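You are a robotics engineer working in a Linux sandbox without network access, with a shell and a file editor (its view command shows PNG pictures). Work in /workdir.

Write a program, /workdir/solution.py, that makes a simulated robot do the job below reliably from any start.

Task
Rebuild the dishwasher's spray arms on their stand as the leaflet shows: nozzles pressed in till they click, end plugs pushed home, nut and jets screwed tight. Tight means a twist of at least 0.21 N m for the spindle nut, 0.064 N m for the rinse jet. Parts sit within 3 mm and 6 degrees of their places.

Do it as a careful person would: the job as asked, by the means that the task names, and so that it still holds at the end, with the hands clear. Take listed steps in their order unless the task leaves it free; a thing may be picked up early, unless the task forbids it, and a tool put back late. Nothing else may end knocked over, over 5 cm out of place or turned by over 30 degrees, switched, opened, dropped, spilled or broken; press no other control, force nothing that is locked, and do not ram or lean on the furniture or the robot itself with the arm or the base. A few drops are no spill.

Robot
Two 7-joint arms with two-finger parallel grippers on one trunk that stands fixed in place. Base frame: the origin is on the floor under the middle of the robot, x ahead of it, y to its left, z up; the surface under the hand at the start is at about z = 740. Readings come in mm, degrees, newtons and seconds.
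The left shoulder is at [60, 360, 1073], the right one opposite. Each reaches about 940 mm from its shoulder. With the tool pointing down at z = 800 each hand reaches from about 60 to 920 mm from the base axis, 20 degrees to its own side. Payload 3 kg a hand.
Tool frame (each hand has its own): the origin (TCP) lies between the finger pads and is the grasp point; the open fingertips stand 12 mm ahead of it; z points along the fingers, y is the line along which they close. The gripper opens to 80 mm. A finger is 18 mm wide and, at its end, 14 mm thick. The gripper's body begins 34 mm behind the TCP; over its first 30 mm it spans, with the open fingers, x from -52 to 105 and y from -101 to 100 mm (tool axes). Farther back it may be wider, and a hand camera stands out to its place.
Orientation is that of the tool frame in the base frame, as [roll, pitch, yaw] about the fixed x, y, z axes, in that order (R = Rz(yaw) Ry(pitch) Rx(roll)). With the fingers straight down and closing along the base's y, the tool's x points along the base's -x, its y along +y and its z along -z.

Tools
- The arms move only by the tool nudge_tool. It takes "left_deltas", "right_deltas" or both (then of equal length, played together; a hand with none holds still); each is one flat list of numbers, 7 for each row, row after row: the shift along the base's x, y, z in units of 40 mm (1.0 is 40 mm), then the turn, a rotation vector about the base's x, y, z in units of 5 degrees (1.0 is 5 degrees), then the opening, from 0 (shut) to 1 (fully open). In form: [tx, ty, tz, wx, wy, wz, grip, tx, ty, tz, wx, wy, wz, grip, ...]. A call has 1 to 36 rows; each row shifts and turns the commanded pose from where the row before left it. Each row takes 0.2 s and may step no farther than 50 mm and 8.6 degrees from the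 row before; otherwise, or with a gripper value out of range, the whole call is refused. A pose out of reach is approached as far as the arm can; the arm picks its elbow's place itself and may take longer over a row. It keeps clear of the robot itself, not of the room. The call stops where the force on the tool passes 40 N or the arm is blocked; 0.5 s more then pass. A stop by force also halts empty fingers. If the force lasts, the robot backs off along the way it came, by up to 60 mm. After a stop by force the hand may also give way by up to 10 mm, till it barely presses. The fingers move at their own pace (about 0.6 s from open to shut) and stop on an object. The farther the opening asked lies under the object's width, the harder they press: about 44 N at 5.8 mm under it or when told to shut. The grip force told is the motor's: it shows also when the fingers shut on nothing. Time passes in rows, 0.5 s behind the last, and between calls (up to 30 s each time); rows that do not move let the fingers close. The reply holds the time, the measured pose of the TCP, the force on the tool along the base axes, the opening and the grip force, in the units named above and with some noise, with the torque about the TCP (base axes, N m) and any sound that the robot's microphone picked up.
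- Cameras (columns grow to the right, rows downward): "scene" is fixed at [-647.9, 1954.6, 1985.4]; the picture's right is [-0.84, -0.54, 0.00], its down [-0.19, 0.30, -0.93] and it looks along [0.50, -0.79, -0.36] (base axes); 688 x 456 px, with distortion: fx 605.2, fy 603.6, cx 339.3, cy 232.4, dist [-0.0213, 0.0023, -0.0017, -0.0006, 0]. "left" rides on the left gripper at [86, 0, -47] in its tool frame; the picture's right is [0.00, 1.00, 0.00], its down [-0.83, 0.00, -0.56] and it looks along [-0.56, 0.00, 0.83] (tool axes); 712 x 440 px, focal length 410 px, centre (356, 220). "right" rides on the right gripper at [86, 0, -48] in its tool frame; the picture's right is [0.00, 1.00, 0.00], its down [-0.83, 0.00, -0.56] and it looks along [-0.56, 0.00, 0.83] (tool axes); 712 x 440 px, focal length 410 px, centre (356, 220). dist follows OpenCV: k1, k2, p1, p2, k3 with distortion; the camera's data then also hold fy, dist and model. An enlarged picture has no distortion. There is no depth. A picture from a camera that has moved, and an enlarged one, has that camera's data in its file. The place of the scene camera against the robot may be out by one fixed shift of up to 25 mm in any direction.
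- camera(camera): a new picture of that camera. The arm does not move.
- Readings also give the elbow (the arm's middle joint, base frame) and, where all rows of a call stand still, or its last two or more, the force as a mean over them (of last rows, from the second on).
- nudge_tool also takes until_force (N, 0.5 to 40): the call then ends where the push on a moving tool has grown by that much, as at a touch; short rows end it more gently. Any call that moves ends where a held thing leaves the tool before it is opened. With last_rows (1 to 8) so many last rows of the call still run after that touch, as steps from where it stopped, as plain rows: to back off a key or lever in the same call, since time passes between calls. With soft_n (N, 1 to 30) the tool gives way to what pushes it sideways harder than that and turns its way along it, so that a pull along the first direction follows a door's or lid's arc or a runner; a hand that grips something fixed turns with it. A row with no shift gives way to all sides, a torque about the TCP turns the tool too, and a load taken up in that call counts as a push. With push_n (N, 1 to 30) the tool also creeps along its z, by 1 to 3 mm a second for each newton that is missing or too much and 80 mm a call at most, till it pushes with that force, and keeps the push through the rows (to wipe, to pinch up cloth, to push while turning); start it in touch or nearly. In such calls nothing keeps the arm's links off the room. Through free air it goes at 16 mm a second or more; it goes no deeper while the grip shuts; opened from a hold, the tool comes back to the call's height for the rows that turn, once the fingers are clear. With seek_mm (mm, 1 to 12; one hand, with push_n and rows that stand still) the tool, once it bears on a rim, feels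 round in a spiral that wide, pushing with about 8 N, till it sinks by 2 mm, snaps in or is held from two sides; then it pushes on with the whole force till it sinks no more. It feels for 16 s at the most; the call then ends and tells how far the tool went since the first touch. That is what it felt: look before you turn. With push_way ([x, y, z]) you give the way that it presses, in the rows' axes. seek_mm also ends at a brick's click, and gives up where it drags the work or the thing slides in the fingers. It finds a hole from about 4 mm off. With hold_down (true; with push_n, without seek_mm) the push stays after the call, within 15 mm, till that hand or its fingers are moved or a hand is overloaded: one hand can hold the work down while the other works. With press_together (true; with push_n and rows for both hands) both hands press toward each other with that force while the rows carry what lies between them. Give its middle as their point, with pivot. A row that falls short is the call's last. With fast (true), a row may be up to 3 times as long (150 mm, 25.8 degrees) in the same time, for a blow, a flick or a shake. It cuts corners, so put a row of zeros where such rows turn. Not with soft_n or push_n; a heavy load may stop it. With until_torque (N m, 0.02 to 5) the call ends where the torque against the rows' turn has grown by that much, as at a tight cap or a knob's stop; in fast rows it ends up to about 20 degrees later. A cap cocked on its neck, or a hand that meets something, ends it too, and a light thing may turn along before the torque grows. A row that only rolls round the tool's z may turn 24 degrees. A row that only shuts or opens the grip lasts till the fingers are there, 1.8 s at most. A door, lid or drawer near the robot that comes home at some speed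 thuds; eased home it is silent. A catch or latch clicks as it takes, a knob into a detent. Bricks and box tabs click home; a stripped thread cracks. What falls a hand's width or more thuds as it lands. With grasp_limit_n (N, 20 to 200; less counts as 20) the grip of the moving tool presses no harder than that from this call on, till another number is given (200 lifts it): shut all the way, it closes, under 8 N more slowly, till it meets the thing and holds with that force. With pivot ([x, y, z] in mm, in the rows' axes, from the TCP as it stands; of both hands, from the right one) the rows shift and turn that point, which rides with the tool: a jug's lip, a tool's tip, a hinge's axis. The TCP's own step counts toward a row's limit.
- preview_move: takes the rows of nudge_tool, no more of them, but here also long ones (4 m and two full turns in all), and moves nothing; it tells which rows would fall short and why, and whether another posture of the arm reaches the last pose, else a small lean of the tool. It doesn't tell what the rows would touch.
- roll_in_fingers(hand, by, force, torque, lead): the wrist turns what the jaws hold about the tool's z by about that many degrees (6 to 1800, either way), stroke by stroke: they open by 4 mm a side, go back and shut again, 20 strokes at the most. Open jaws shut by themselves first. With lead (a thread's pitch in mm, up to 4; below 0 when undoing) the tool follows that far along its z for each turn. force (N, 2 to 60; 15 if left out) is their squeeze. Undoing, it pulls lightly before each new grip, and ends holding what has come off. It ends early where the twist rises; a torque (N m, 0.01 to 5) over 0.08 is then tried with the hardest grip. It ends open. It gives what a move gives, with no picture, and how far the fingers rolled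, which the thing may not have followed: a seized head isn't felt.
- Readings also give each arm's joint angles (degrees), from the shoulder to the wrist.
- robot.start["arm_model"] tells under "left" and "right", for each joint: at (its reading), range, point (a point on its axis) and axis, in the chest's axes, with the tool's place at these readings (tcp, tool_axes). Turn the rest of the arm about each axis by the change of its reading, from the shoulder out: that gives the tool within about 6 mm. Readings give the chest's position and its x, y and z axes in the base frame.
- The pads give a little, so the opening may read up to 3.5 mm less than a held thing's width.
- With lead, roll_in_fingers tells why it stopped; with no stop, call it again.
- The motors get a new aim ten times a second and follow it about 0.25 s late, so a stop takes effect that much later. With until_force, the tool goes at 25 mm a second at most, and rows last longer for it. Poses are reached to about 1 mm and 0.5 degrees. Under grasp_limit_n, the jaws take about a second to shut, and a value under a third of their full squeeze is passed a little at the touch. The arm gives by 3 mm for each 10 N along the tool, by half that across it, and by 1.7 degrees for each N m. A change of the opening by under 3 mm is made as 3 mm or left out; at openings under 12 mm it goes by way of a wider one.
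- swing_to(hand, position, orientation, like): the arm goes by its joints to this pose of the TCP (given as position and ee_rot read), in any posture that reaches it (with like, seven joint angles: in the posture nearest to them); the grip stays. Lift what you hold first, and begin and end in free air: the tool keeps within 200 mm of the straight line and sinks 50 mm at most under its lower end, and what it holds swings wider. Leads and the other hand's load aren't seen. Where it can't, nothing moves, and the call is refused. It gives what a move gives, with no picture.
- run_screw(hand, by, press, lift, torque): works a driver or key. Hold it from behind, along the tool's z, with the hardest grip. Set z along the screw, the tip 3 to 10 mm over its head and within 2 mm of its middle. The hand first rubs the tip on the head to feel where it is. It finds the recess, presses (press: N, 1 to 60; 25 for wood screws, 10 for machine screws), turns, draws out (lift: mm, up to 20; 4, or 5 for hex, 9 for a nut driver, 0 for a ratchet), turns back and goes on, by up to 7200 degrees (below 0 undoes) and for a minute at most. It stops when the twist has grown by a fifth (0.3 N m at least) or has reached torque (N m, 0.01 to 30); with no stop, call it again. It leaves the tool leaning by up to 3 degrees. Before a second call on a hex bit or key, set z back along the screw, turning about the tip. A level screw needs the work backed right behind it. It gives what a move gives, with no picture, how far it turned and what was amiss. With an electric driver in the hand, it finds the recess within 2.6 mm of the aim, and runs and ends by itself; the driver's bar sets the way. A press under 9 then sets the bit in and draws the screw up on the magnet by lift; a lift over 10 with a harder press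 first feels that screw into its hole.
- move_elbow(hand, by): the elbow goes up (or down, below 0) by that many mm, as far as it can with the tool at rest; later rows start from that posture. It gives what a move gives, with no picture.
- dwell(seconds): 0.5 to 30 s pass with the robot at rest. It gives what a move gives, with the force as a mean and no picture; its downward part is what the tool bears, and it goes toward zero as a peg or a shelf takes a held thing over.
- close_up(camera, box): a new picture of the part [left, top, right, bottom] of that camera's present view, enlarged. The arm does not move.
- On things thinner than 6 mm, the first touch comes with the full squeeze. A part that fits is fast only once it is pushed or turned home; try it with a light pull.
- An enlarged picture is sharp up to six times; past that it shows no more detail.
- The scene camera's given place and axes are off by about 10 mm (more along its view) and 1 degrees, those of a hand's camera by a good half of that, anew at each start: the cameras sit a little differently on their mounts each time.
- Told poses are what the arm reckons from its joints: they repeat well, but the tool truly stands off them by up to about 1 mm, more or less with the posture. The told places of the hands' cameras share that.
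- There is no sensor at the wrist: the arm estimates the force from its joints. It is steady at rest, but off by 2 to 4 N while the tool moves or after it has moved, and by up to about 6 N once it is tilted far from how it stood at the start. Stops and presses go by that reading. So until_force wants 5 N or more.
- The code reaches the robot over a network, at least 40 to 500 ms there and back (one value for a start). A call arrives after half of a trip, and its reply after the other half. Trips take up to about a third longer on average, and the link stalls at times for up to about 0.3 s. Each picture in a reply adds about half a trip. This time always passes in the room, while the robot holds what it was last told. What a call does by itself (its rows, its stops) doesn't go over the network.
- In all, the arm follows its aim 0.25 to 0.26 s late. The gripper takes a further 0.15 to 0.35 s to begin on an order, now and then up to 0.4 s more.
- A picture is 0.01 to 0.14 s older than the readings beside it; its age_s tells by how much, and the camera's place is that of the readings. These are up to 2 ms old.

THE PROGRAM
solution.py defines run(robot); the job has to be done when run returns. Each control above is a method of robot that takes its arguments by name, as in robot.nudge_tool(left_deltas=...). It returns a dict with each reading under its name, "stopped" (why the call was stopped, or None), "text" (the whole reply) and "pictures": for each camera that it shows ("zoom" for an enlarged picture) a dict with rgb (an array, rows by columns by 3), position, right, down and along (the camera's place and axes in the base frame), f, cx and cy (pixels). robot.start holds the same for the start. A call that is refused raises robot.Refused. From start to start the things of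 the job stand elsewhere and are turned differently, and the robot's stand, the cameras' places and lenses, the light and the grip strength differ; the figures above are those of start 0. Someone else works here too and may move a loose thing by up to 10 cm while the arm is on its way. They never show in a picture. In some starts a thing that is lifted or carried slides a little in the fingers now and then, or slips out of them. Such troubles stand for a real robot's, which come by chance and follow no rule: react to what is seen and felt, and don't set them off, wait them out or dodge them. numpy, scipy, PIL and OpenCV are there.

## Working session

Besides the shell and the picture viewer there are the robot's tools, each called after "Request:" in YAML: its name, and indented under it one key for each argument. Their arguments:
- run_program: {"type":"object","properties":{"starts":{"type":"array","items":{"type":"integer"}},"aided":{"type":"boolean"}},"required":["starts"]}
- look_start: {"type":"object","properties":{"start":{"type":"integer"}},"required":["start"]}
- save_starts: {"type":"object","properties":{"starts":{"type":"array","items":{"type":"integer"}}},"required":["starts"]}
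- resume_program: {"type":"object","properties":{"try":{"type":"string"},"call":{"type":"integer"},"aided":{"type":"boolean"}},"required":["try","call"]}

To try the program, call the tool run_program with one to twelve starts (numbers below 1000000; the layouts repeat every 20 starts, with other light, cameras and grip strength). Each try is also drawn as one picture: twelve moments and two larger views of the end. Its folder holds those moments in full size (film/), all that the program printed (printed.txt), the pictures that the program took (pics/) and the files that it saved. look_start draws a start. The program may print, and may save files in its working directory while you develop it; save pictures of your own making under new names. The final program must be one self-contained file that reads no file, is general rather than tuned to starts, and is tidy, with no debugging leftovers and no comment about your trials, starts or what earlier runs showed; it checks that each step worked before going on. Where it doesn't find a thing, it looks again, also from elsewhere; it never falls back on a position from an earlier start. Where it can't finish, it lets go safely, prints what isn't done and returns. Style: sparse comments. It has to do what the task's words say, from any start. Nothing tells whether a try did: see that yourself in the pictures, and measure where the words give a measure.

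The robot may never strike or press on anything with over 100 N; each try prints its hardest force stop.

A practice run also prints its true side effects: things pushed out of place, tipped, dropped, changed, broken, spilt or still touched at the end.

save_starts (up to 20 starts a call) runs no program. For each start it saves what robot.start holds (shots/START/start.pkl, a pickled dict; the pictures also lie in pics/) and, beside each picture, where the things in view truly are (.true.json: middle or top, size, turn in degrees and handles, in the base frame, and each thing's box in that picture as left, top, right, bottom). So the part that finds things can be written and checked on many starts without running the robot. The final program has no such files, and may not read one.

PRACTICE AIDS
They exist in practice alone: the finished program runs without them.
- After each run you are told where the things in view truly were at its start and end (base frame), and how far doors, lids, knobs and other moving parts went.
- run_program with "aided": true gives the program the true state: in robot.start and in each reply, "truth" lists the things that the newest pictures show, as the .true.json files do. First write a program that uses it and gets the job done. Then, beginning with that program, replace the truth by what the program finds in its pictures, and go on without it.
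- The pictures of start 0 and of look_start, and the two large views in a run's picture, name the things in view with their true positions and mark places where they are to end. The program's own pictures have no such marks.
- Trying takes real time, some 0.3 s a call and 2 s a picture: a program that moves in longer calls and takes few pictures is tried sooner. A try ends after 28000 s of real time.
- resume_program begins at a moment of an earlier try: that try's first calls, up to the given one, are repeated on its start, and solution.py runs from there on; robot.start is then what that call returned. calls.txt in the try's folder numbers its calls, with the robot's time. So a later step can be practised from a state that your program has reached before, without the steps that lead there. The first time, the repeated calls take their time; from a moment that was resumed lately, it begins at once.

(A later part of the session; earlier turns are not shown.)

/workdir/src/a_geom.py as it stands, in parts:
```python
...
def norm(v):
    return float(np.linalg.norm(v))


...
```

```bash
cd /workdir; cat src/h_job.py; cat dev/hooks.py dev/m1.py dev/build.sh dev/res.py dev/lg dev/vw.py dev/off.py
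```

```text
# ---------------------------------------------------------------- taking and laying down

class Handler(Crew):
    def hover(self, tool, height):
        """A pose over a tool pose from which the camera sees its place well."""
        yaw, pitch = yaw_and_pitch(tool.R)
        camera = tool.R @ MOUNT.p
        height = max(height, 0.55 * norm(camera[:2]) - camera[2])
        return tool.shifted(EZ * height + rz(yaw) @ EX * 30 * max(0, np.sin(np.radians(pitch))))

    def vantage(self, arm, tool, point):
        """A pose over a tool pose from which the camera sees round the point, past the load."""
        start, terrain = self.hover(tool, 22), self.site.terrain()
        shifts = grid((120, 120, 20), 20, rz(yaw_and_pitch(tool.R)[0])) + 20 * EZ
        inward = unit(arm.pivots[0] - tool.p)
        poses = [start.shifted(s) for s in sorted(shifts, key=lambda s: norm(s) - 0.2 * s @ inward)]
        for pose, room in zip(poses, arm.solve(poses)[1]):
            if room > 4 and terrain.headroom(pose(arm.outline()), 15) > 10 and arm.would_see(pose, around(point, 10)):
                return pose
        return start.shifted(40 * EZ)

    def feasible(self, plan, thing):
        arm, pick, place = plan.arm, plan.start @ plan.grasp, plan.goal @ plan.grasp
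        there = self.route(arm, arm.aim, self.hover(pick, 45)) + [pick]
        on = self.route(arm, pick, self.hover(place, 60), (thing, plan.grasp.inv())) + [place]
        on += arm.glide(self.hover(place, 60), Pose(place.p + 130 * EZ, stance(yaw_and_pitch(place.R)[0])))
        for path, tool, pose in ((there, pick, plan.start), (there + on, place, plan.goal)):
            step = 1 + len(path) // 30
            if not arm.can([p for k, p in enumerate(path) if k % step == 0 or p in (pick, place)]):
                self.planner.shun(arm, pose(thing.shape.middle), tool.R, np.inf)
                return False
        return True

    def plan(self, thing, seats):
        for _ in range(12):
            plan = self.planner.plan(thing, seats)
            log('plan', thing.name, plan.arm.side, round(plan.cost, 1), 'final' if plan.seat else 'RELAY', thing.pose.p, np.round(yaw_and_pitch((plan.start @ plan.grasp).R)), plan.goal.p, np.round(yaw_and_pitch((plan.goal @ plan.grasp).R)), plan.grasp.p, plan.width, plan.gap)
            self.park(self.arms[plan.arm is self.arms[0]])
            if self.feasible(plan, thing):
                return plan
        raise Trouble(f'the {thing.name} is out of reach')

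    def approach(self, thing, seats):
        """Brings a hand over the thing, and looks till the plan suits what is there."""
        plan = self.plan(thing, seats)
        for _ in range(5):
            arm = plan.arm
            arm.opening = min(plan.width + 30, 80)
            self.travel(arm, self.hover(plan.start @ plan.grasp, 45))
            before, wide = thing.pose, arm.look()
            self.sight_near(wide, thing.middle, but=thing)
            if not self.sight(thing, [wide], 8):
                if thing.host:
                    raise Trouble(f'the {thing.name} is not where it was put')
                thing.lose()
                self.search(thing, [wide])
                plan = self.plan(thing, seats)
                continue
            if thing.shape.radius < 50:
                self.sight(thing, [arm.look(around(thing.middle, thing.shape.radius))], 2)
            plan.start = thing.pose @ before.inv() @ plan.start
            tool = plan.start @ plan.grasp
            crowding = self.planner.crowding(self.site.terrain(), tool.p[None], tool.R[None], np.array([plan.width]), [plan.gap])
            if angle(before.R[2], thing.pose.R[2]) < 5 and crowding[0] < np.inf:
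                return plan
            plan = self.plan(thing, seats)
        raise Trouble(f'found no free grasp on the {thing.name}')

    def grip(self, thing, plan):
        arm, tool = plan.arm, plan.start @ plan.grasp
        arm.opening = plan.width + 2 * plan.gap
        arm.move(tool.shifted(EZ * 24), within=0.6)
        blocked = arm.press(tool.p - arm.pose.p, 9, 4)
        if not blocked:
            arm.move(tool, within=0.5)
            arm.set_jaws(0)
        log('grip', thing.name, arm.width, plan.width, tool.gap(arm.pose))
        if blocked or not -3.8 - 3 * (not plan.seat) < arm.width - plan.width < 1.4:
            self.planner.shun(arm, plan.start(thing.shape.middle), tool.R, 1.0)
            raise Trouble(f'the fingers did not close on the {thing.name}')
        held, planned = arm.pose.inv() @ plan.start, plan.grasp.inv()
        arm.load, thing.held = (thing, Pose((held.p[0], planned.p[1], held.p[2]), planned.R)), True
        arm.came_from = tool
        self.check_load(arm)

    def check_load(self, arm):
        """Measures where the part sits in the fingers, since it may have slid."""
        thing, held = arm.load
        if arm.width < 6:
            raise Trouble(f'the {thing.name} slipped out')
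        view = arm.look(around((arm.pose @ held)(thing.shape.middle), thing.shape.radius + 3))
        view.blockers.pop()
        bodies, tool = self.site.bodies(), view.tool

        def measure(guess):
            return fit([view], thing.shape, guess, (1.5, 0.5, 1.5, 0.3, 3, 0.3), 1.5, bodies, tool.R)

        seen, merit = measure(tool @ held)
        step = 6 if thing.shape.radius < 50 else 2
        for tilt in range(-5 * step, 6 * step, step) if merit < 0.66 else ():
            guess = tool @ Pose(EZ * PAD, ry(tilt)) @ held.shifted(-EZ * PAD)
            other, other_merit = measure(home_in([view], thing.shape, guess, (9, 0, 9), 1.5, 0, bodies, tool.R))
            if other_merit - 0.07 > merit:
                seen, merit = other, other_merit - 0.07
        log('load', view.n, thing.name, held.gap(view.tool.inv() @ seen), round(merit, 2), arm.width)
        DRAW.append((view.n, thing.name, seen.p, seen.R))
        if merit > SURE:
            arm.load = thing, tool.inv() @ seen

    def let_go(self, arm, pose):
        thing = arm.load[0]
        arm.set_jaws(arm.width + 7)
        thing.held, arm.load = False, None
        thing.place(pose)
        arm.back_off(EZ * 25)

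    def lay(self, arm, tool, lands):
        self.travel(arm, self.hover(tool, 30))
        arm.move(tool.shifted(EZ * 10))
        arm.press(EZ * -18, 5, 1.2)
        log('laid', tool.gap(arm.pose), arm.force)
        arm.move(arm.pose.shifted(EZ * 0.5))
        self.let_go(arm, lands)

    def empty_hand(self, arm):
        """After trouble: lays a held part back where it came from, and brings the hand up."""
        arm.ease()
        if arm.load and arm.width > 6:
            thing, held = arm.load
            self.lay(arm, arm.came_from, arm.came_from @ held)
            thing.lose()
        elif arm.load:
            thing, arm.load = arm.load[0], None
            thing.place(arm.pose)
            thing.lose()
        elif arm.opening == 0:
            arm.set_jaws(arm.width + 8)
        if arm.pose.p[2] < 940:
            arm.back_off(EZ * (940 - arm.pose.p[2]))
        arm.unwind()


# ---------------------------------------------------------------- the job

class Job(Handler):
    def __init__(self, robot):
        super().__init__(robot)
        stand = self.stand
        self.wash, rinse = (next(t for t in self.site.things if t.shape is s) for s in (WASH_ARM, RINSE_ARM))
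        wash = self.wash
        self.steps = [[Seat('bush', stand, (0, 0, 30), 77)], [Seat('wash', stand, (0, 0, 34), 73)],
                      *[[Seat(colour, wash, (x, 0, 18), 7) for x in xs] for colour, xs in WASH_HOLES.items()],
                      [Seat('plug', wash, (k * 159, 0, 9), 16, ry(-90 * k)) for k in (-1, 1)],
                      [Seat('coupling', wash, (0, 0, 18), 55)], [Seat('rinse', wash, (0, 0, 38), 35, rz(90))],
                      [Seat('ring', stand, (0, 0, 88), 19)], [Seat('nut', stand, (0, 0, 96), 11)],
                      [Seat('jet', rinse, (x, 0, 12), 6) for x in RINSE_HOLES]]

    def find_stand(self, views=()):
        self.stand.lose()
        self.search(self.stand, views)

    def aim_at(self, arm, seat):
        """Measures the seat from where the hand is. Gives whether it is there."""
        wide = arm.look()
        on_stand = self.sight(self.stand, [wide], 5)
        if seat.host is not self.stand:
            on_stand = self.sight(seat.host, [wide], 5) or (seat.on_spindle and on_stand)
        if not on_stand:
            return False
        close, bearer = arm.look(around(seat.mouth, 14)), self.stand if seat.on_spindle else seat.host
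        pose, merit = fit([close], bearer.shape, bearer.pose, (1, 1, 0.1, 0, 0, 0), 1.2, self.site.bodies(but=bearer))
        log('mouth', close.n, bearer.name, bearer.pose.gap(pose), round(merit, 2))
        DRAW.append((close.n, bearer.name, pose.p, pose.R))
        if merit > 0.35:
            bearer.place(pose)
        return merit > 0.35

    def drive(self, arm, seat):
        """Moves the held part home from just before its hole or shaft. Gives whether it got there."""
        shape, way = seat.kind.shape, seat.way

        def short():
            return seat.short(arm.pose @ arm.load[1])

        def advance(to, force, step):
            touched = arm.press(way * (short() - to), force, step)
            log('advance', to, force, touched, round(short(), 1), arm.force, arm.clicked)
            return touched

        # The fingertips may meet the host before the part is home.
        spare = self.site.terrain().headroom(arm.pose.shifted(way * short())(finger_points(arm.width)), 0)
        arm.clicked = False
        for attempt in range(4):
            if shape is NOZZLE:
                advance(1, 8, 1.2)
                advance(*((-9, 24, 1.5) if spare > 0.5 else (-2, 13, 1.2)))
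                if arm.clicked or short() < 4.5:
                    return True
            elif shape is PLUG:
                advance(1, 6, 1.2)
                if short() < 5 and (advance(-8, 11, 1.0) or True) and short() < 1.5:
                    return True
            elif shape in THREADS:
                advance(-2, 6, 1.0)
                return True
            else:
                if short() < seat.lead - 5 or not advance(seat.lead - 6, 7, 1.2):
                    if short() < 16 or not advance(14, 7, 3):
                        advance(-4, 7, 1.5)
                if short() < 1.8 - min(spare, 0):
                    return True
            arm.ease()
            if attempt and shape in (COUPLING, RINSE_ARM) and short() < 12:
                part = arm.pose @ arm.load[1]
                arm.move(Pose(part.p + 2 * EZ, rz(3.0 * attempt * (-1) ** attempt) @ part.R) @ arm.load[1].inv())
            arm.feel(way)
        return False

    def insert(self, thing, plan):
        arm, seat = plan.arm, plan.seat
        turned = seat.pose.inv() @ plan.goal

        def tool(before):
            return (seat.pose @ turned @ arm.load[1].inv()).shifted(-seat.way * before)

        for _ in range(3):
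            self.travel(arm, self.vantage(arm, tool(seat.lead + 6), seat.mouth))
            self.check_load(arm)
            if not self.aim_at(arm, seat):
                self.find_stand()
                continue
            terrain = self.site.terrain()
            for pose in (tool(seat.short(station)) for station in seat.stations()):
                if min(terrain.headroom(pose(finger_points(arm.width)), 0) + 2, terrain.headroom(pose(HAND), 1)) < 0 or arm.solve([pose])[1][0] < 0:
                    raise Trouble(f'the grasp on the {thing.name} leaves no room at its place')
            self.travel(arm, tool(seat.lead + 3).shifted(EZ * 12), margin=4)
            arm.move(tool(seat.lead + 3), step=6, within=0.35)
            log('over', tool(seat.lead + 3).gap(arm.pose), arm.force)
            if self.drive(arm, seat):
                thing.attach(seat.host)
                seat.part = thing
                return self.leave(arm, seat)
            arm.look()
            arm.back_off(-seat.way * (seat.lead + 5 - seat.short(arm.pose @ arm.load[1])))
        raise Trouble(f'the {thing.name} did not go on')

    def leave(self, arm, seat):
        """Lets go of a part in its seat; a threaded one is screwed tight first if the grasp allows it."""
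        thing, held = arm.load
        pose = arm.pose @ held
        if thing.shape in THREADS:
            return self.screw(arm, seat)
        arm.ease()
        seat.done = arm.clicked or thing.shape is not NOZZLE
        self.let_go(arm, pose.shifted(seat.way * seat.short(pose) * seat.done))
        arm.look(); truth(thing.name.split()[-1], 'stand', 'wash arm')

    def screw(self, arm, seat):
        thing, held = arm.load
        pitch, torque = THREADS[thing.shape]
        arm.look(around(seat.pose.p, 25)); truth(thing.name.split()[-1], 'stand', 'rinse arm')
        for _ in range(4):
            said = arm.twist(1800, torque, pitch)
            log('rolled', round(seat.short(arm.pose @ held), 1)); arm.look(around(seat.pose.p, 25)); truth(thing.name.split()[-1], 'stand', 'rinse arm', 'wash arm')
            if 'twist' in said:
                break
        seat.done = True
        self.let_go(arm, seat.pose)

    def poke(self, seat):
        """Presses a half-way nozzle home with the shut fingertips."""
        top = seat.part.pose.p + 14 * EZ
        arm = self.nearest_arm(top)
        arm.opening, arm.clicked = 30.0, False
        self.travel(arm, self.hover(self.planner.poke(arm, top + 3 * EZ), 40))
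        if not self.sight(self.wash, [arm.look()], 5):
            raise Trouble('the wash arm is not where it was')
        tool = self.planner.poke(arm, seat.pose.p + 21 * EZ)
        arm.opening = 0.0
        self.travel(arm, tool.shifted(EZ * 15))
        arm.move(tool, within=0.7)
        for force in (22, 31):
            if not arm.clicked:
                arm.press(EZ * -22, force, 1.5)
                log('poke', arm.pose.p - seat.pose.p, arm.force, arm.clicked)
        arm.back_off(EZ * 20)
        if not arm.clicked:
            raise Trouble(f'the {seat.part.name} did not click')
        seat.part.place(seat.pose)
        seat.done = True

    def centre_wash_arm(self):
        """The wash arm has play on its bush, and the coupling needs its socket right round the spindle."""
        wash, seat = self.wash, self.steps[1][0]
        for _ in range(4):
            arm = self.nearest_arm(wash.middle)
            arm.opening = 80.0
            view = self.gaze(arm, seat.mouth, 0, 30, 160)
            if not (self.sight(self.stand, [view], 5) and self.sight(wash, [view], 5)):
                self.find_stand([view])
                continue
            close = arm.look(around(seat.mouth - 25 * EZ, 20))
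            for thing in (self.stand, wash):
                pose, merit = fit([close], thing.shape, thing.pose, (1, 1, 0, 0, 0, 0), 1.2, self.site.bodies(but=thing))
                DRAW.append((close.n, thing.name, pose.p, pose.R))
                thing.place(pose)
            shift, spin = (seat.pose.p - wash.pose.p) * (1, 1, 0), wrap(seat.pose.yaw - wash.pose.yaw, 180)
            log('centre', shift, spin); truth('stand', 'wash arm')
            if norm(shift) < 0.8:
                return
            plan = self.approach(wash, [seat])
            arm, goal = plan.arm, Pose(wash.pose.p + shift, rz(spin) @ wash.pose.R) @ wash.pose.inv()
            self.grip(wash, plan)
            arm.move(goal @ plan.start @ plan.grasp, step=1, within=0.3)
            self.let_go(arm, goal @ wash.pose)

    def fit_one(self, seats):
        loose = [t for t in self.site.all(seats[0].kind) if not t.host]
        thing = max(loose, key=lambda t: -2 if t.lost else -round(abs(t.pose.R[2, 2])))
        if thing.lost:
            self.search(thing)
        if thing.shape is COUPLING:
            self.centre_wash_arm()
        plan = self.approach(thing, seats)
        self.grip(thing, plan)
        plan.arm.fly(straight(plan.arm.aim, plan.arm.aim.shifted(EZ * 12), 4), settle=0)
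        if plan.seat:
            self.insert(thing, plan)
        else:
            self.lay(plan.arm, plan.goal @ plan.arm.load[1].inv(), plan.lands)

    def do_step(self, seats):
        troubles = []
        for _ in range(10 * len(seats)):
            begun = [seat for seat in seats if seat.part and not seat.done]
            try:
                if begun:
                    self.poke(begun[0])
                elif all(seat.done for seat in seats):
                    return
                else:
                    self.fit_one([seat for seat in seats if not seat.part])
                dump(self, 'step')
            except Trouble as trouble:
                log('TROUBLE', trouble)
                troubles.append(trouble)
                for arm in self.arms:
                    self.empty_hand(arm)
                if len(troubles) > 3 + len(seats):
                    raise
        raise Trouble(f'could not fit the {seats[0].kind.name}')
# ---- dev hooks
import pickle, time, os, traceback
np.set_printoptions(suppress=True, linewidth=220, precision=2)
LOG = open('log.txt', 'w') if not os.environ.get('OFFLINE') else None
STATE = dict(n=0, t=0, views=0, truth=None)
def log(*a):
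    print(f"[{STATE['n']} {STATE['t']:.0f}s]", *a, file=LOG, flush=True)
def ps(P):
    return f"{np.round(P.p,1)} z{np.round(P.R[:,2],3)} yaw {P.yaw:.1f}"
class Spy:
    def __init__(s, r): s.r = r; s.start = r.start; s.Refused = r.Refused
    def __getattr__(s, name):
        def call(**k):
            STATE['n'] += 1
            r = getattr(s.r, name)(**k)
            STATE['t'] = r.get('time', STATE['t']); STATE['truth'] = r.get('truth', STATE['truth'])
            if name not in ('camera', 'close_up'):
                hs = [h for h in ('left', 'right') if h + '_deltas' in k or k.get('hand') == h]
                extra = [l for l in r['text'].split('\n') if not l.startswith(('left_', 'right_', 'chest', 'time', 'left joints', 'right joints'))]
                log('  .', name, {a: (len(b) // 7 if a.endswith('deltas') else b) for a, b in k.items()},
                    *[f"{r[h+'_position']} {r[h+'_ee_rot']} F{r[h+'_wrist_force']} T{r[h+'_wrist_torque']} w{r[h+'_width']} g{r[h+'_grasp_force']} q{[round(x) for x in r[h+'_joint angles']]}" for h in hs if h + '_position' in r], *extra)
            return r
        return call
_look = Arm.look
def look(self, points=None):
    v = _look(self, points)
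    v.n = STATE['n']; v.side = self.side; v.width = self.width
    if LOG: pickle.dump(dict(side=self.side, jpg=cv2.imencode('.jpg', v.rgb, [cv2.IMWRITE_JPEG_QUALITY, 97])[1], f=v.f, cx=v.centre[0] + .5, cy=v.centre[1] + .5, tool=(v.tool.p, v.tool.R), mount=(self.mount.p, self.mount.R), width=self.width, truth=STATE['truth']), open(f'v{v.n:04d}.pkl', 'wb'))
    return v
Arm.look = look
DRAW = []
def dump(job, name):
    ix = {id(t): k for k, t in enumerate(job.site.things)}
    P = lambda p: p and (p.p, p.R)
    pickle.dump(dict(n=STATE['n'], start={k: v for k, v in job.robot.start.items() if k not in ('pictures', 'truth')}, things=[(t.name, P(t.local), ix.get(id(t.host)), t.lost) for t in job.site.things],
                     seats=[[(ix.get(id(s.part)), s.done) for s in g] for g in job.steps], arms=[(P(a.mount), a.cast, P(a.aim), a.opening) for a in job.arms]), open(f's{STATE["n"]:04d}_{name}.pkl', 'wb'))
    pickle.dump(DRAW, open('draw.pkl', 'wb'))
def restore(job, d):
    for t, (_, p, h, lost) in zip(job.site.things, d['things']): t.host, t.local, t.lost = None if h is None else job.site.things[h], p and Pose(*p), lost
    STATE['n'] = d['n']
    for k, g in enumerate(job.steps):
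        for j, s in enumerate(g):
            if 'seats' in d: p, s.done = d['seats'][k][j]; s.part = None if p is None else job.site.things[p]
            elif s.host.pose:
                s.part = next((t for t in job.site.all(s.kind) if t.host and norm(t.pose.p - s.pose.p) < 5), None); s.done = bool(s.part)
    for a, (m, c, aim, o) in zip(job.arms, d['arms']): a.mount, a.cast, a.aim, a.opening = Pose(*m), c, Pose(*aim), o
def truth(*names):
    log('TRUTH', [(t['name'], t['centre'], t['yaw'], t['tilt']) for t in STATE['truth'] or [] if any(n in t['name'] for n in names)])
RESUME = None
def begin(robot):
    spy = Spy(robot)
    if RESUME: spy.start = RESUME['start']
    job = Job(spy)
    if RESUME:
        restore(job, RESUME)
        for a in job.arms: a.note(robot.start)
    return job
def run(robot):
    job = begin(robot)
    try:
        if not RESUME: job.survey(); dump(job, 'survey')
        for seats in job.steps: job.do_step(seats)
        for arm in job.arms: job.park(arm)
    except Exception:
        log(traceback.format_exc())
    dump(job, 'end')
#!/bin/bash
# build.sh main.py : src + hooks + main
cd /workdir; (for f in src/*.py; do cat $f; echo; echo; done; cat dev/hooks.py; cat $1) > solution.py; python3 -m py_compile solution.py
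import sys,glob,pickle,base64,os,subprocess
run,n,main=sys.argv[1],int(sys.argv[2]),sys.argv[3]
d=pickle.load(open(sorted(glob.glob(f'/workdir/runs/{run}/s{n:04d}_*.pkl'))[0],'rb'))
if 'start' not in d:
    st=pickle.load(open(f"/workdir/shots/{int(run.split('start')[1].split('_')[0])}/start.pkl",'rb')); d['start']={k:v for k,v in st.items() if k not in('pictures','truth')}
subprocess.run(['/workdir/dev/build.sh',main])
open('/workdir/solution.py','a').write(f"import base64\nRESUME = pickle.loads(base64.b64decode({base64.b64encode(pickle.dumps(d))!r}))\n")
#!/bin/bash
# lg run [from-call] : log without plain moves
awk -v from=${2:-0} '{n=substr($1,2)+0} /^\[/{on=(n>=from)} on' /workdir/runs/$1/log.txt | grep -v "  \. nudge_tool {'[a-z]*_deltas': [0-9]*} .*[0-9]\]\( head pan.*\)\?$" | grep -v "preview_move.*reach.*every\|^    [~^ ]*$" | sed 's/ head pan, tilt: \[[^]]*\]//; s/np.float64//g; s/array//g' | cut -c1-${W:-260}
exec(open('/workdir/dev/lib.py').read())
run=sys.argv[1]; cols=int(sys.argv[2]); sc=float(sys.argv[3]); ns=nums(run)
sel=[]
for a in sys.argv[4:]:
    if '-' in a: lo,hi=map(int,a.split('-')); sel+=[n for n in ns if lo<=n<=hi]
    else: sel.append(int(a))
try: D=pickle.load(open(f'/workdir/runs/{run}/draw.pkl','rb'))
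except Exception: D=[]
K={k.name:k for k in KINDS.values()}; ims=[]
for n in sel:
    v=loadv(run,n); im=draw(v,[(K[d[1]].shape,Pose(d[2],d[3])) for d in D if d[0]==n and not os.environ.get('RAW')])[::-1,::-1].copy()
    cv2.putText(im,str(n),(8,425),0,1.1,(255,255,0),2); ims.append(im)
mont(ims,cols,sc=sc,flip=False)
os_=__import__('os'); os_.environ['OFFLINE']='1'
exec(open('/workdir/dev/lib.py').read()); exec(open('/workdir/dev/hooks.py').read())
class Fake:
    Refused=ValueError
    def __init__(s,st): s.start=pickle.load(open(f'/workdir/shots/{st%20}/start.pkl','rb'))
def getjob(run,n=None):
    fs=sorted(glob.glob(f'/workdir/runs/{run}/s0*.pkl')+glob.glob(f'/workdir/runs/{run}/s1*.pkl'))
    f=[f for f in fs if n is None or int(os.path.basename(f)[1:5])<=n][-1]
    job=Job(Fake(int(run.split('start')[1].split('_')[0]))); restore(job,pickle.load(open(f,'rb')))
    for a in job.arms: a.pose=a.aim
    return job
def open_seats(job,key):
    return [s for g in job.steps for s in g if s.kind is KINDS[key] and not s.part]
```

```bash
cd /workdir; ls runs | tail -12; W=420 dev/lg 021_start14 530 | grep -v "sight\|preview" | cut -c1-420 | head -70; echo; for r in runs/022* runs/023*; do echo $r; cut -c1-330 $r/log.txt | grep -v nudge | head -30; done
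```

```text
013_start3
014_start14
014_start3
015_start14
016_start14
017_start14
018_start14
019_start14
020_start14
021_start14
022_start14
023_start14
[530 833s] over [ 0.03 -0.03  0.36  0.09  0.25  0.02] [-1.   1.2 -1.1]
[531 836s]   . nudge_tool {'right_deltas': 8, 'until_force': 7} [637.9, 28.0, 854.0] [179.9, -1.1, -167.6] F[-0.3, 1.2, -0.9] T[-0.03, -0.01, 0.09] w26.8 g43.4 q[36, 41, -3, 91, 3, 49, 20]
[531 836s] advance 13 7 False 12.6 [-0.3  1.2 -0.9] False
[532 839s]   . nudge_tool {'right_deltas': 12, 'until_force': 7} [638.5, 28.2, 840.4] [180.0, -0.8, -167.6] F[-0.7, -0.2, 4.0] T[0.3, -0.02, 0.02] w26.8 g44.1 q[36, 43, -3, 90, 3, 48, 20]
[532 839s] advance -4 7 False -1.0 [-0.7 -0.2  4. ] False
[536 842s] TRUTH [('spray arm stand', [638.0, 28.0, 793.0], -78.0, 0), ('bearing bush', [638.0, 28.0, 779.0], -145.0, 0), ('steel wash arm', [638.0, 28.0, 788.0], -78.0, 0), ('thrust ring', [637.0, 28.0, 832.0], -80.0, 0)]
[536 842s] plan spindle nut right 0.5 final [ 688.7  -297.47  759.69] [15. -0.] [637.81  27.87 836.52] [12.  0.] [-0.    0.   15.15] 31.7 7.0
[543 855s]   . nudge_tool {'right_deltas': 7, 'until_force': 9} [687.7, -297.9, 774.5] [-180.0, 0.0, -164.9] F[-1.9, 0.9, -0.1] T[0.1, -0.18, -0.05] w46.0 g0.1 q[12, 40, -6, 107, 7, 33, -14]
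[548 862s] grip spindle nut 31.2 31.7 [-0.43 -0.11 -0.32 -0.    0.    0.1 ]
[549 862s] load 549 spindle nut [-0.91 -0.05  0.92 -0.03  2.7   0.  ] 0.76 31.2
[552 867s] load 552 spindle nut [-0.34 -0.06  0.29  0.01  0.26 -0.  ] 0.58 31.2
[554 867s] mouth 554 stand [ 0.19 -0.05 -0.    0.    0.    0.  ] 0.71
[559 876s] over [-0.29  0.71 -0.17 -0.11  0.11 -0.06] [-0.8  2.1 -0.9]
[560 878s]   . nudge_tool {'right_deltas': 16, 'until_force': 6} [635.0, 28.2, 861.2] [-179.9, 2.8, -167.7] F[-1.2, 2.1, 0.7] T[0.02, -0.03, 0.09] w31.2 g43.9 q[38, 39, -4, 95, 2, 44, 21] stopped in row 9 (right hand): the force on the tool changed by as much as was asked; the commanded pose now lies on the row's line, as far along as the tool got
[560 878s] advance -2 6 True 8.8 [-1.2  2.1  0.7] False
[561 878s] TRUTH [('spray arm stand', [638.0, 28.0, 793.0], -78.0, 0), ('steel rinse arm', [638.0, 28.0, 820.0], -79.0, 0), ('spindle nut', [635.0, 28.0, 855.0], -79.0, 3)]
[562 947s]   . roll_in_fingers {'hand': 'right', 'by': 1800, 'force': 15, 'torque': 0.3, 'lead': 1.5} [637.5, 26.8, 858.5] [177.3, -0.4, 91.9] F[-2.5, 2.1, -0.8] T[-0.13, -0.28, 0.07] w48.4 g0.1 q[47, 40, -15, 94, 12, 45, 115] fingers rolled: 1000.0 strokes: 7
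[562 947s] rolled 6.0
[563 947s] TRUTH [('spray arm stand', [638.0, 28.0, 793.0], -78.0, 0), ('steel wash arm', [638.0, 28.0, 788.0], -78.0, 0), ('steel rinse arm', [638.0, 28.0, 820.0], -79.0, 0), ('spindle nut', [638.0, 28.0, 849.0], -21.0, 0)]
[564 1015s]   . roll_in_fingers {'hand': 'right', 'by': 1800, 'force': 15, 'torque': 0.3, 'lead': 1.5} [637.5, 27.8, 854.8] [177.2, -0.2, 91.3] F[-1.9, 0.8, -0.7] T[0.06, -0.06, 0.08] w45.2 g0.1 q[47, 41, -15, 94, 12, 44, 116] fingers rolled: 900.0 strokes: 6
[564 1015s] rolled 2.3
[565 1015s] TRUTH [('spray arm stand', [638.0, 28.0, 793.0], -78.0, 0), ('steel wash arm', [638.0, 28.0, 788.0], -78.0, 0), ('steel rinse arm', [638.0, 28.0, 820.0], -79.0, 0), ('spindle nut', [638.0, 28.0, 845.0], 159.0, 0)]
[566 1064s]   . roll_in_fingers {'hand': 'right', 'by': 1800, 'force': 15, 'torque': 0.3, 'lead': 1.5} [637.6, 27.2, 853.1] [-178.5, 1.5, -110.4] F[-1.8, 0.8, 0.0] T[-0.04, -0.07, 0.1] w45.2 g0.1 q[20, 41, 16, 94, -15, 45, -27] fingers rolled: 364.0 strokes: 5 stopped: the twist at the wrist rose to the torque asked for
[566 1064s] rolled 0.7
[567 1064s] TRUTH [('spray arm stand', [638.0, 28.0, 793.0], -78.0, 0), ('steel wash arm', [638.0, 28.0, 788.0], -78.0, 0), ('steel rinse arm', [638.0, 28.0, 820.0], -79.0, 0), ('spindle nut', [638.0, 28.0, 844.0], 138.0, 0)]
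[569 1067s] plan rinse jet right 0.9 final [ 752.18 -220.33  760.01] [73.  0.] [547.67   7.96 824.89] [42.  0.] [-0.   -0.   15.25] 14.7 7.0
[576 1078s]   . nudge_tool {'right_deltas': 6, 'until_force': 9} [752.8, -221.7, 774.6] [-179.7, 0.1, -106.8] F[-1.5, 1.5, -0.1] T[0.01, -0.11, 0.21] w28.4 g0.0 q[1, 52, 12, 86, -14, 43, -54]
[581 1085s] grip rinse jet 13.6 14.7 [-0.07  0.26  0.31 -0.03 -0.1  -0.24]
[582 1085s] load 582 rinse jet [-0.42 -0.09  0.08  0.01 -0.13 -0.02] 0.85 13.6
[585 1090s] load 585 rinse jet [-0.03  0.   -0.01 -0.01 -0.19 -0.01] 0.86 13.6
[587 1090s] mouth 587 rinse arm [ 0.03  0.05 -0.02  0.    0.    0.  ] 0.78
[592 1099s] over [ 0.53 -0.52 -0.28  0.36 -0.09 -0.17] [-1.4  1.4  0.7]
[593 1101s]   . nudge_tool {'right_deltas': 11, 'until_force': 6} [547.5, 10.2, 842.4] [179.6, -0.2, -139.2] F[-0.7, 1.2, -0.2] T[0.11, 0.05, 0.14] w13.6 g44.6 q[24, 30, 13, 113, -10, 38, 3] stopped in row 9 (right hand): the force on the tool changed by as much as was asked; the commanded pose now lies on the row's line, as far along as the tool got
[593 1101s] advance -2 6 True 1.9 [-0.7  1.2 -0.2] False
[594 1101s] TRUTH [('spray arm stand', [637.0, 28.0, 793.0], -78.0, 0), ('steel rinse arm', [637.0, 28.0, 820.0], -79.0, 0), ('rinse jet', [547.0, 10.0, 832.0], -109.0, 0)]
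[595 1164s]   . roll_in_fingers {'hand': 'right', 'by': 1800, 'force': 15, 'torque': 0.095, 'lead': 1.0} [547.1, 9.4, 841.1] [-179.6, -1.1, 80.1] F[-2.9, 0.1, -0.2] T[0.02, -0.18, 0.0] w23.2 g0.1 q[66, 34, -30, 113, 28, 40, 118] fingers rolled: 1040.0 strokes: 7
[595 1164s] rolled 0.6
[596 1164s] TRUTH [('spray arm stand', [637.0, 28.0, 793.0], -78.0, 0), ('steel wash arm', [637.0, 27.0, 788.0], -78.0, 0), ('steel rinse arm', [637.0, 27.0, 820.0], -79.0, 0), ('rinse jet', [547.0, 10.0, 829.0], -70.0, 0)]
[597 1186s]   . roll_in_fingers {'hand': 'right', 'by': 1800, 'force': 15, 'torque': 0.095, 'lead': 1.0} [547.1, 9.1, 841.3] [178.9, 0.3, -132.0] F[-2.2, 0.6, 0.3] T[0.16, -0.25, 0.07] w24.0 g0.0 q[37, 30, 0, 114, 2, 36, -13] fingers rolled: 22.0 strokes: 2 stopped: the twist at the wrist rose to the torque asked for
[597 1186s] rolled 0.8
[598 1186s] TRUTH [('spray arm stand', [637.0, 28.0, 793.0], -78.0, 0), ('steel wash arm', [637.0, 27.0, 788.0], -78.0, 0), ('steel rinse arm', [637.0, 27.0, 820.0], -79.0, 0), ('rinse jet', [547.0, 10.0, 829.0], -102.0, 0)]
[600 1189s] plan rinse jet right 1.0 final [ 765.99 -279.45  759.99] [74.  0.] [727.69  45.45 824.02] [41.  0.] [-0.   -0.   15.25] 14.7 7.0
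[608 1201s]   . nudge_tool {'right_deltas': 7, 'until_force': 9} [766.7, -278.9, 775.0] [-179.9, -0.4, -106.6] F[-2.8, 0.7, -0.3] T[0.01, -0.16, 0.14] w28.8 g0.1 q[8, 52, -2, 85, 1, 44, -67]
[613 1208s] grip rinse jet 13.6 14.7 [ 0.64 -0.89 -0.58  0.2  -0.37 -0.22]
[614 1208s] load 614 rinse jet [ 0.54 -0.22 -0.21 -0.16  1.68  0.03] 0.75 13.6
[617 1214s] load 617 rinse jet [-0.17  0.04  0.04 -0.17 -0.31  0.05] 0.77 13.6
[619 1214s] mouth 619 rinse arm [ 0.02  0.02 -0.01  0.    0.    0.  ] 0.77
[624 1222s] over [-0.4  -0.22 -0.01 -0.08  0.17 -0.28] [-1.9  1.6 -0.2]
[625 1224s]   . nudge_tool {'right_deltas': 11, 'until_force': 6} [727.3, 45.4, 841.5] [-179.7, 1.0, -138.8] F[-1.5, 1.4, 0.6] T[-0.02, -0.25, 0.24] w13.6 g43.6 q[33, 59, -2, 60, 2, 60, -11] stopped in row 8 (right hand): the force on the tool changed by as much as was asked; the commanded pose now lies on the row's line, as far along as the tool got
[625 1224s] advance -2 6 True 3.0 [-1.5  1.4  0.6] False
[626 1224s] TRUTH [('spray arm stand', [637.0, 28.0, 793.0], -78.0, 0), ('steel rinse arm', [637.0, 27.0, 820.0], -79.0, 0), ('rinse jet', [547.0, 10.0, 829.0], -102.0, 0)]
[627 1286s]   . roll_in_fingers {'hand': 'right', 'by': 1800, 'force': 15, 'torque': 0.095, 'lead': 1.0} [727.2, 44.7, 839.6] [178.8, 0.1, 100.6] F[-0.8, 1.0, -0.8] T[-0.15, -0.12, 0.07] w23.2 g0.0 q[39, 60, -13, 60, 12, 60, 106] fingers rolled: 1020.0 strokes: 7
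[627 1286s] rolled 1.1
[628 1286s] TRUTH [('spray arm stand', [637.0, 28.0, 793.0], -78.0, 0), ('steel wash arm', [637.0, 27.0, 788.0], -78.0, 0), ('steel rinse arm', [637.0, 27.0, 820.0], -79.0, 0), ('rinse jet', [547.0, 10.0, 829.0], -103.0, 0)]
[629 1309s]   . roll_in_fingers {'hand': 'right', 'by': 1800, 'force': 15, 'torque': 0.095, 'lead': 1.0} [727.6, 44.0, 839.6] [-179.0, -0.3, -72.6] F[-1.4, 1.0, -0.1] T[0.0, 0.01, 0.17] w24.0 g0.0 q[22, 61, 17, 60, -17, 61, -69] fingers rolled: 42.0 strokes: 2 stopped: the twist at the wrist rose to the torque asked for
[629 1309s] rolled 1.1
[630 1309s] TRUTH [('spray arm stand', [637.0, 28.0, 793.0], -78.0, 0), ('steel wash arm', [637.0, 27.0, 788.0], -78.0, 0), ('steel rinse arm', [637.0, 27.0, 820.0], -79.0, 0), ('rinse jet', [547.0, 10.0, 829.0], -103.0, 0)]

runs/022_start14
runs/023_start14cut: runs/022_start14/log.txt: No such file or directory
cut: runs/023_start14/log.txt: No such file or directory
```

```bash
cd /workdir; for r in runs/022* runs/023*; do echo $r; ls $r; cut -c1-300 $r/printed.txt | head -40; done; cat solution.py | head -40
```

```text
runs/022_start14
calls.txt
film
film.png
pics
printed.txt
solution.py
0.21 ['fingers rolled: 0.0', 'strokes: 2', 'stopped: the twist at the wrist rose to the torque asked for'] [('stand', 793.0, -78.0), ('e arm', 820.0, -79.0), ('e nut', 844.0, 137.0)]
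0.3 ['fingers rolled: 181.0', 'strokes: 4', 'stopped: the twist at the wrist rose to the torque asked for'] [('stand', 793.0, -78.0), ('e arm', 820.0, -80.0), ('e nut', 844.0, 135.0)]
0.4 ['fingers rolled: 200.0', 'strokes: 3'] [('stand', 793.0, -78.0), ('e arm', 820.0, -80.0), ('e nut', 844.0, 133.0)]
0.5 ['fingers rolled: 200.0', 'strokes: 3'] [('stand', 793.0, -78.0), ('e arm', 820.0, -80.0), ('e nut', 844.0, 133.0)]
0.7 ['fingers rolled: 200.0', 'strokes: 3'] [('stand', 793.0, -78.0), ('e arm', 820.0, -81.0), ('e nut', 844.0, 132.0)]
1.0 ['fingers rolled: 200.0', 'strokes: 3'] [('stand', 793.0, -78.0), ('e arm', 820.0, -81.0), ('e nut', 844.0, 131.0)]
runs/023_start14
calls.txt
film
film.png
pics
printed.txt
solution.py
0.064 ['fingers rolled: 2.0', 'strokes: 2', 'stopped: the twist at the wrist rose to the torque asked for'] [('stand', 793.0, -78.0), ('e arm', 820.0, -79.0), ('e jet', 829.0, -105.0)]
0.095 ['fingers rolled: 2.0', 'strokes: 2', 'stopped: the twist at the wrist rose to the torque asked for'] [('stand', 793.0, -78.0), ('e arm', 820.0, -79.0), ('e jet', 829.0, -108.0)]
0.12 ['fingers rolled: 2.0', 'strokes: 2', 'stopped: the twist at the wrist rose to the torque asked for'] [('stand', 793.0, -78.0), ('e arm', 820.0, -79.0), ('e jet', 829.0, -109.0)]
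0.15 ['fingers rolled: 1.0', 'strokes: 2', 'stopped: the twist at the wrist rose to the torque asked for'] [('stand', 793.0, -78.0), ('e arm', 820.0, -79.0), ('e jet', 829.0, -109.0)]
0.2 ['fingers rolled: 134.0', 'strokes: 5', 'stopped: the twist at the wrist rose to the torque asked for'] [('stand', 793.0, -78.0), ('e arm', 820.0, -79.0), ('e jet', 829.0, -109.0)]
0.3 ['fingers rolled: 200.0', 'strokes: 3'] [('stand', 793.0, -78.0), ('e arm', 820.0, -80.0), ('e jet', 829.0, -110.0)]
0.45 ['fingers rolled: 200.0', 'strokes: 3'] [('stand', 793.0, -78.0), ('e arm', 820.0, -80.0), ('e jet', 829.0, -109.0)]
0.7 ['fingers rolled: 160.0', 'strokes: 5', 'stopped: it turns too hard, or the strokes slip, at about 0.56 N m'] [('stand', 793.0, -78.0), ('e arm', 820.0, -80.0), ('e jet', 829.0, -110.0)]
def run(robot):
    w = robot.start['right_width']
    nut = w > 35
    for t in ((0.21, 0.3, 0.4, 0.5, 0.7, 1.0) if nut else (0.064, 0.095, 0.12, 0.15, 0.2, 0.3, 0.45, 0.7)):
        r = robot.roll_in_fingers(hand='right', by=200, force=15, torque=t, lead=1.5 if nut else 1.0)
        c = robot.camera(camera='right')
        print(t, [l for l in r['text'].split('\n') if not l.startswith(('left', 'right', 'chest', 'time', 'head'))], [(x['name'][-5:], x['centre'][2], x['yaw']) for x in c['truth'] if any(k in x['name'] for k in ('nut' if nut else 'jet', 'stand', 'rinse arm'))])
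        if 'crack' in r['text']: break
```

```bash
cd /workdir; cat dev/lib.py | head -60; ls shots/0 shots/0/pics; python3 - <<'E'
import json,glob,numpy as np
for s in range(20):
    T={}
    for f in glob.glob(f'shots/{s}/pics/*.true.json'):
        d=json.load(open(f))
        for t in (d if isinstance(d,list) else d.get('things',d.get('truth',[]))): T[t['name']]=t
    st=T['spray arm stand']; c=np.array(st['centre'][:2]); y=np.radians(st['yaw'])
    a=np.array([np.cos(y),np.sin(y)]); b=np.array([-a[1],a[0]])
    dist=lambda p:min(np.linalg.norm(p-[60,360]),np.linalg.norm(p-[60,-360]))
    print(s,c,st['yaw'],'centre',round(dist(c)),'jets',[round(dist(c+k*92*b)) for k in (-1,1)],'red',[round(dist(c+k*116*a)) for k in (-1,1)],'plug',[round(dist(c+k*170*a)) for k in (-1,1)])
E
grep -ho "g[0-9][0-9]\.[0-9]" runs/0*/log.txt | sort | uniq -c | sort -k2 | awk '{print substr($2,2,2), $1}' | awk '{a[$1]+=$2} END{for(k in a) print k, a[k]}' | sort -n | tr '\n' ';'; for r in runs/0*; do [ -f $r/log.txt ] && echo $r $(grep -ho "g[2-4][0-9]\.[0-9]" $r/log.txt | sort | tail -1); done | grep " g"
```

```text
import glob,pickle,json,sys,os,time
import numpy as np, cv2
from PIL import Image
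np.set_printoptions(suppress=True,linewidth=220,precision=2)
for f in sorted(glob.glob('/workdir/src/*.py')): exec(compile(open(f).read(),f,'exec'))
def draw(view,items,sc=1,blockers=()):
    im=cv2.resize(view.rgb,None,fx=sc,fy=sc,interpolation=cv2.INTER_CUBIC).copy()
    for shape,pose in items:
        P,T=view.outline(shape,pose,blockers,spacing=4)
        for u in view.project(pose(P)):
            cv2.circle(im,tuple(int(round(x*16)) for x in (u+.5)*sc-.5),12,(0,255,255) if 1 else 0,-1,cv2.LINE_AA,4)
    return im
def mont(ims,cols,name='/tmp/m.png',sc=1,flip=True):
    ims=[cv2.resize(i[::-1,::-1] if flip else i,None,fx=sc,fy=sc,interpolation=cv2.INTER_AREA) for i in ims]
    h=max(i.shape[0] for i in ims);w=max(i.shape[1] for i in ims)
    W=np.zeros((h*-(-len(ims)//cols),w*cols,3),np.uint8)
    for k,i in enumerate(ims): W[k//cols*h:k//cols*h+i.shape[0],k%cols*w:k%cols*w+i.shape[1]]=i
    Image.fromarray(W).save(name)
from scipy.spatial import cKDTree
def told(pic):
    C=np.array([pic['right'],pic['down'],pic['along']]).T
    return Pose(pic['position'],Rotation.from_matrix(C).as_matrix())@MOUNT.inv()
def tune(make,params,free,obs,reaches=(1.5,1,.6,.4,.3),slack=(5,5,5,2,2,2),blockers=()):
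    """obs: list of [views, pose]; refits poses and params in turn-free joint ICP"""
    params=dict(params)
    for reach in reaches:
        S=make(**params); J=[];R=[];W=[]
        n=len(free); N=n+6*len(obs)
        Ss=[make(**{**params,k:params[k]+.05}) for k in free]
        for i,(views,pose) in enumerate(obs):
            for v in views:
                m=Match(v,S,pose,max(1.3,reach*v.scale(pose.p)),blockers)
                if len(m.points)==0: continue
                j=np.zeros((len(m.points),N)); r=m.misses(pose)
                for a,e in enumerate(np.eye(6)): j[:,n+6*i+a]=(m.misses(pose.nudged(.01*e))-r)/.01
                uv=v.project(pose(m.points))
                for a,s2 in enumerate(Ss):
                    P,T=v.outline(s2,pose,blockers); u2,n2=v.normals(pose(P),T@pose.R.T)
                    d,k=cKDTree(np.c_[P]).query(m.points)
                    j[:,a]=np.where(d<.15,np.sum((u2[k]-uv)*m.normal,1)/.05,0)
                J.append(j);R.append(r);W.append((m.weight/m.reach/(1+(r/m.reach)**2))**2)
        J=np.vstack(J);R=np.concatenate(R);W=np.concatenate(W)
        pr=np.r_[np.ones(n)/4,np.tile(1/np.maximum(np.array(slack,float),1e-3)**2,len(obs))]
        H=J.T@(J*W[:,None])+np.diag(pr); x=-np.linalg.solve(H,J.T@(W*R))
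        for a,k in enumerate(free): params[k]+=x[a]
        for i,o in enumerate(obs): o[1]=o[1].nudged(x[n+6*i:n+6*i+6])
    sd=np.sqrt(np.diag(np.linalg.inv(H)))
    print({k:(round(float(params[k]),2),round(float(sd[a]),2)) for a,k in enumerate(free)})
    return params
def loadv(run,n,mount=None):
    d=pickle.load(open(f'/workdir/runs/{run}/v{n:04d}.pkl','rb')); d['rgb']=cv2.imdecode(d['jpg'],1); tool=Pose(*d['tool'])
    v=View(d,tool,mount or Pose(*d['mount']),[(finger_shape(d['width']),tool)]); v.side=d['side']; v.width=d['width']; v.truth=d['truth']; v.n=n
    return v
def nums(run): return sorted(int(f[-8:-4]) for f in glob.glob(f'/workdir/runs/{run}/v*.pkl'))
shots/0:
pics
start.pkl

shots/0/pics:
000_left.json
000_left.png
000_left.true.json
000_right.json
000_right.png
000_right.true.json
000_scene.json
000_scene.png
000_scene.true.json
0 [547. -85.] -95.0 centre 559 jets [486, 637] red [596, 503] plug [573, 484]
1 [583. -46.] -38.0 centre 610 jets [525, 669] red [546, 661] plug [492, 690]
2 [674. -88.] 174.0 centre 672 jets [718, 631] red [774, 574] plug [823, 531]
3 [484.  77.] 81.0 centre 510 jets [595, 428] red [518, 473] plug [480, 465]
4 [635.  44.] 10.0 centre 656 jets [669, 603] red [570, 750] plug [534, 796]
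5 [685. -92.] -111.0 centre 680 jets [617, 749] red [750, 605] plug [746, 575]
6 [595. -25.] 9.0 centre 631 jets [601, 598] red [526, 739] plug [479, 789]
7 [582. -94.] -13.0 centre 586 jets [531, 649] red [503, 679] plug [469, 724]
8 [626.  66.] -165.0 centre 638 jets [580, 679] red [728, 558] plug [772, 525]
9 [603. -69.] -118.0 centre 616 jets [570, 672] red [681, 524] plug [682, 484]
10 [550.  97.] 52.0 centre 556 jets [647, 466] red [548, 587] plug [503, 609]
11 [577. -27.] 29.0 centre 615 jets [616, 563] red [499, 701] plug [445, 732]
12 [515.  -7.] -38.0 centre 576 jets [487, 590] red [469, 615] plug [415, 639]
13 [605.   5.] 175.0 centre 650 jets [613, 603] red [750, 551] plug [796, 507]
14 [638.  28.] -78.0 centre 667 jets [601, 738] red [595, 662] plug [567, 652]
15 [551. -64.] 11.0 centre 573 jets [549, 579] red [466, 683] plug [418, 735]
16 [446. -14.] 15.0 centre 518 jets [484, 461] red [418, 605] plug [375, 642]
17 [583. -65.] -21.0 centre 600 jets [533, 651] red [534, 680] plug [509, 721]
18 [552. -31.] -107.0 centre 592 jets [538, 654] red [596, 507] plug [588, 473]
19 [487. -52.] 17.0 centre 526 jets [504, 515] red [418, 637] plug [370, 690]
20 3;21 1;23 5;29 74;30 129;31 5;32 5;33 35;34 36;35 1;43 202;44 245;45 2;runs/009_start14 g45.0
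runs/011_start14 g44.3
runs/012_start14 g44.6
runs/013_start14 g44.8
runs/013_start3 g30.7
runs/014_start14 g44.8
runs/014_start3 g30.9
runs/015_start14 g44.8
runs/016_start14 g44.6
runs/017_start14 g44.8
runs/018_start14 g44.3
runs/019_start14 g43.7
runs/020_start14 g45.0
runs/021_start14 g44.6
```

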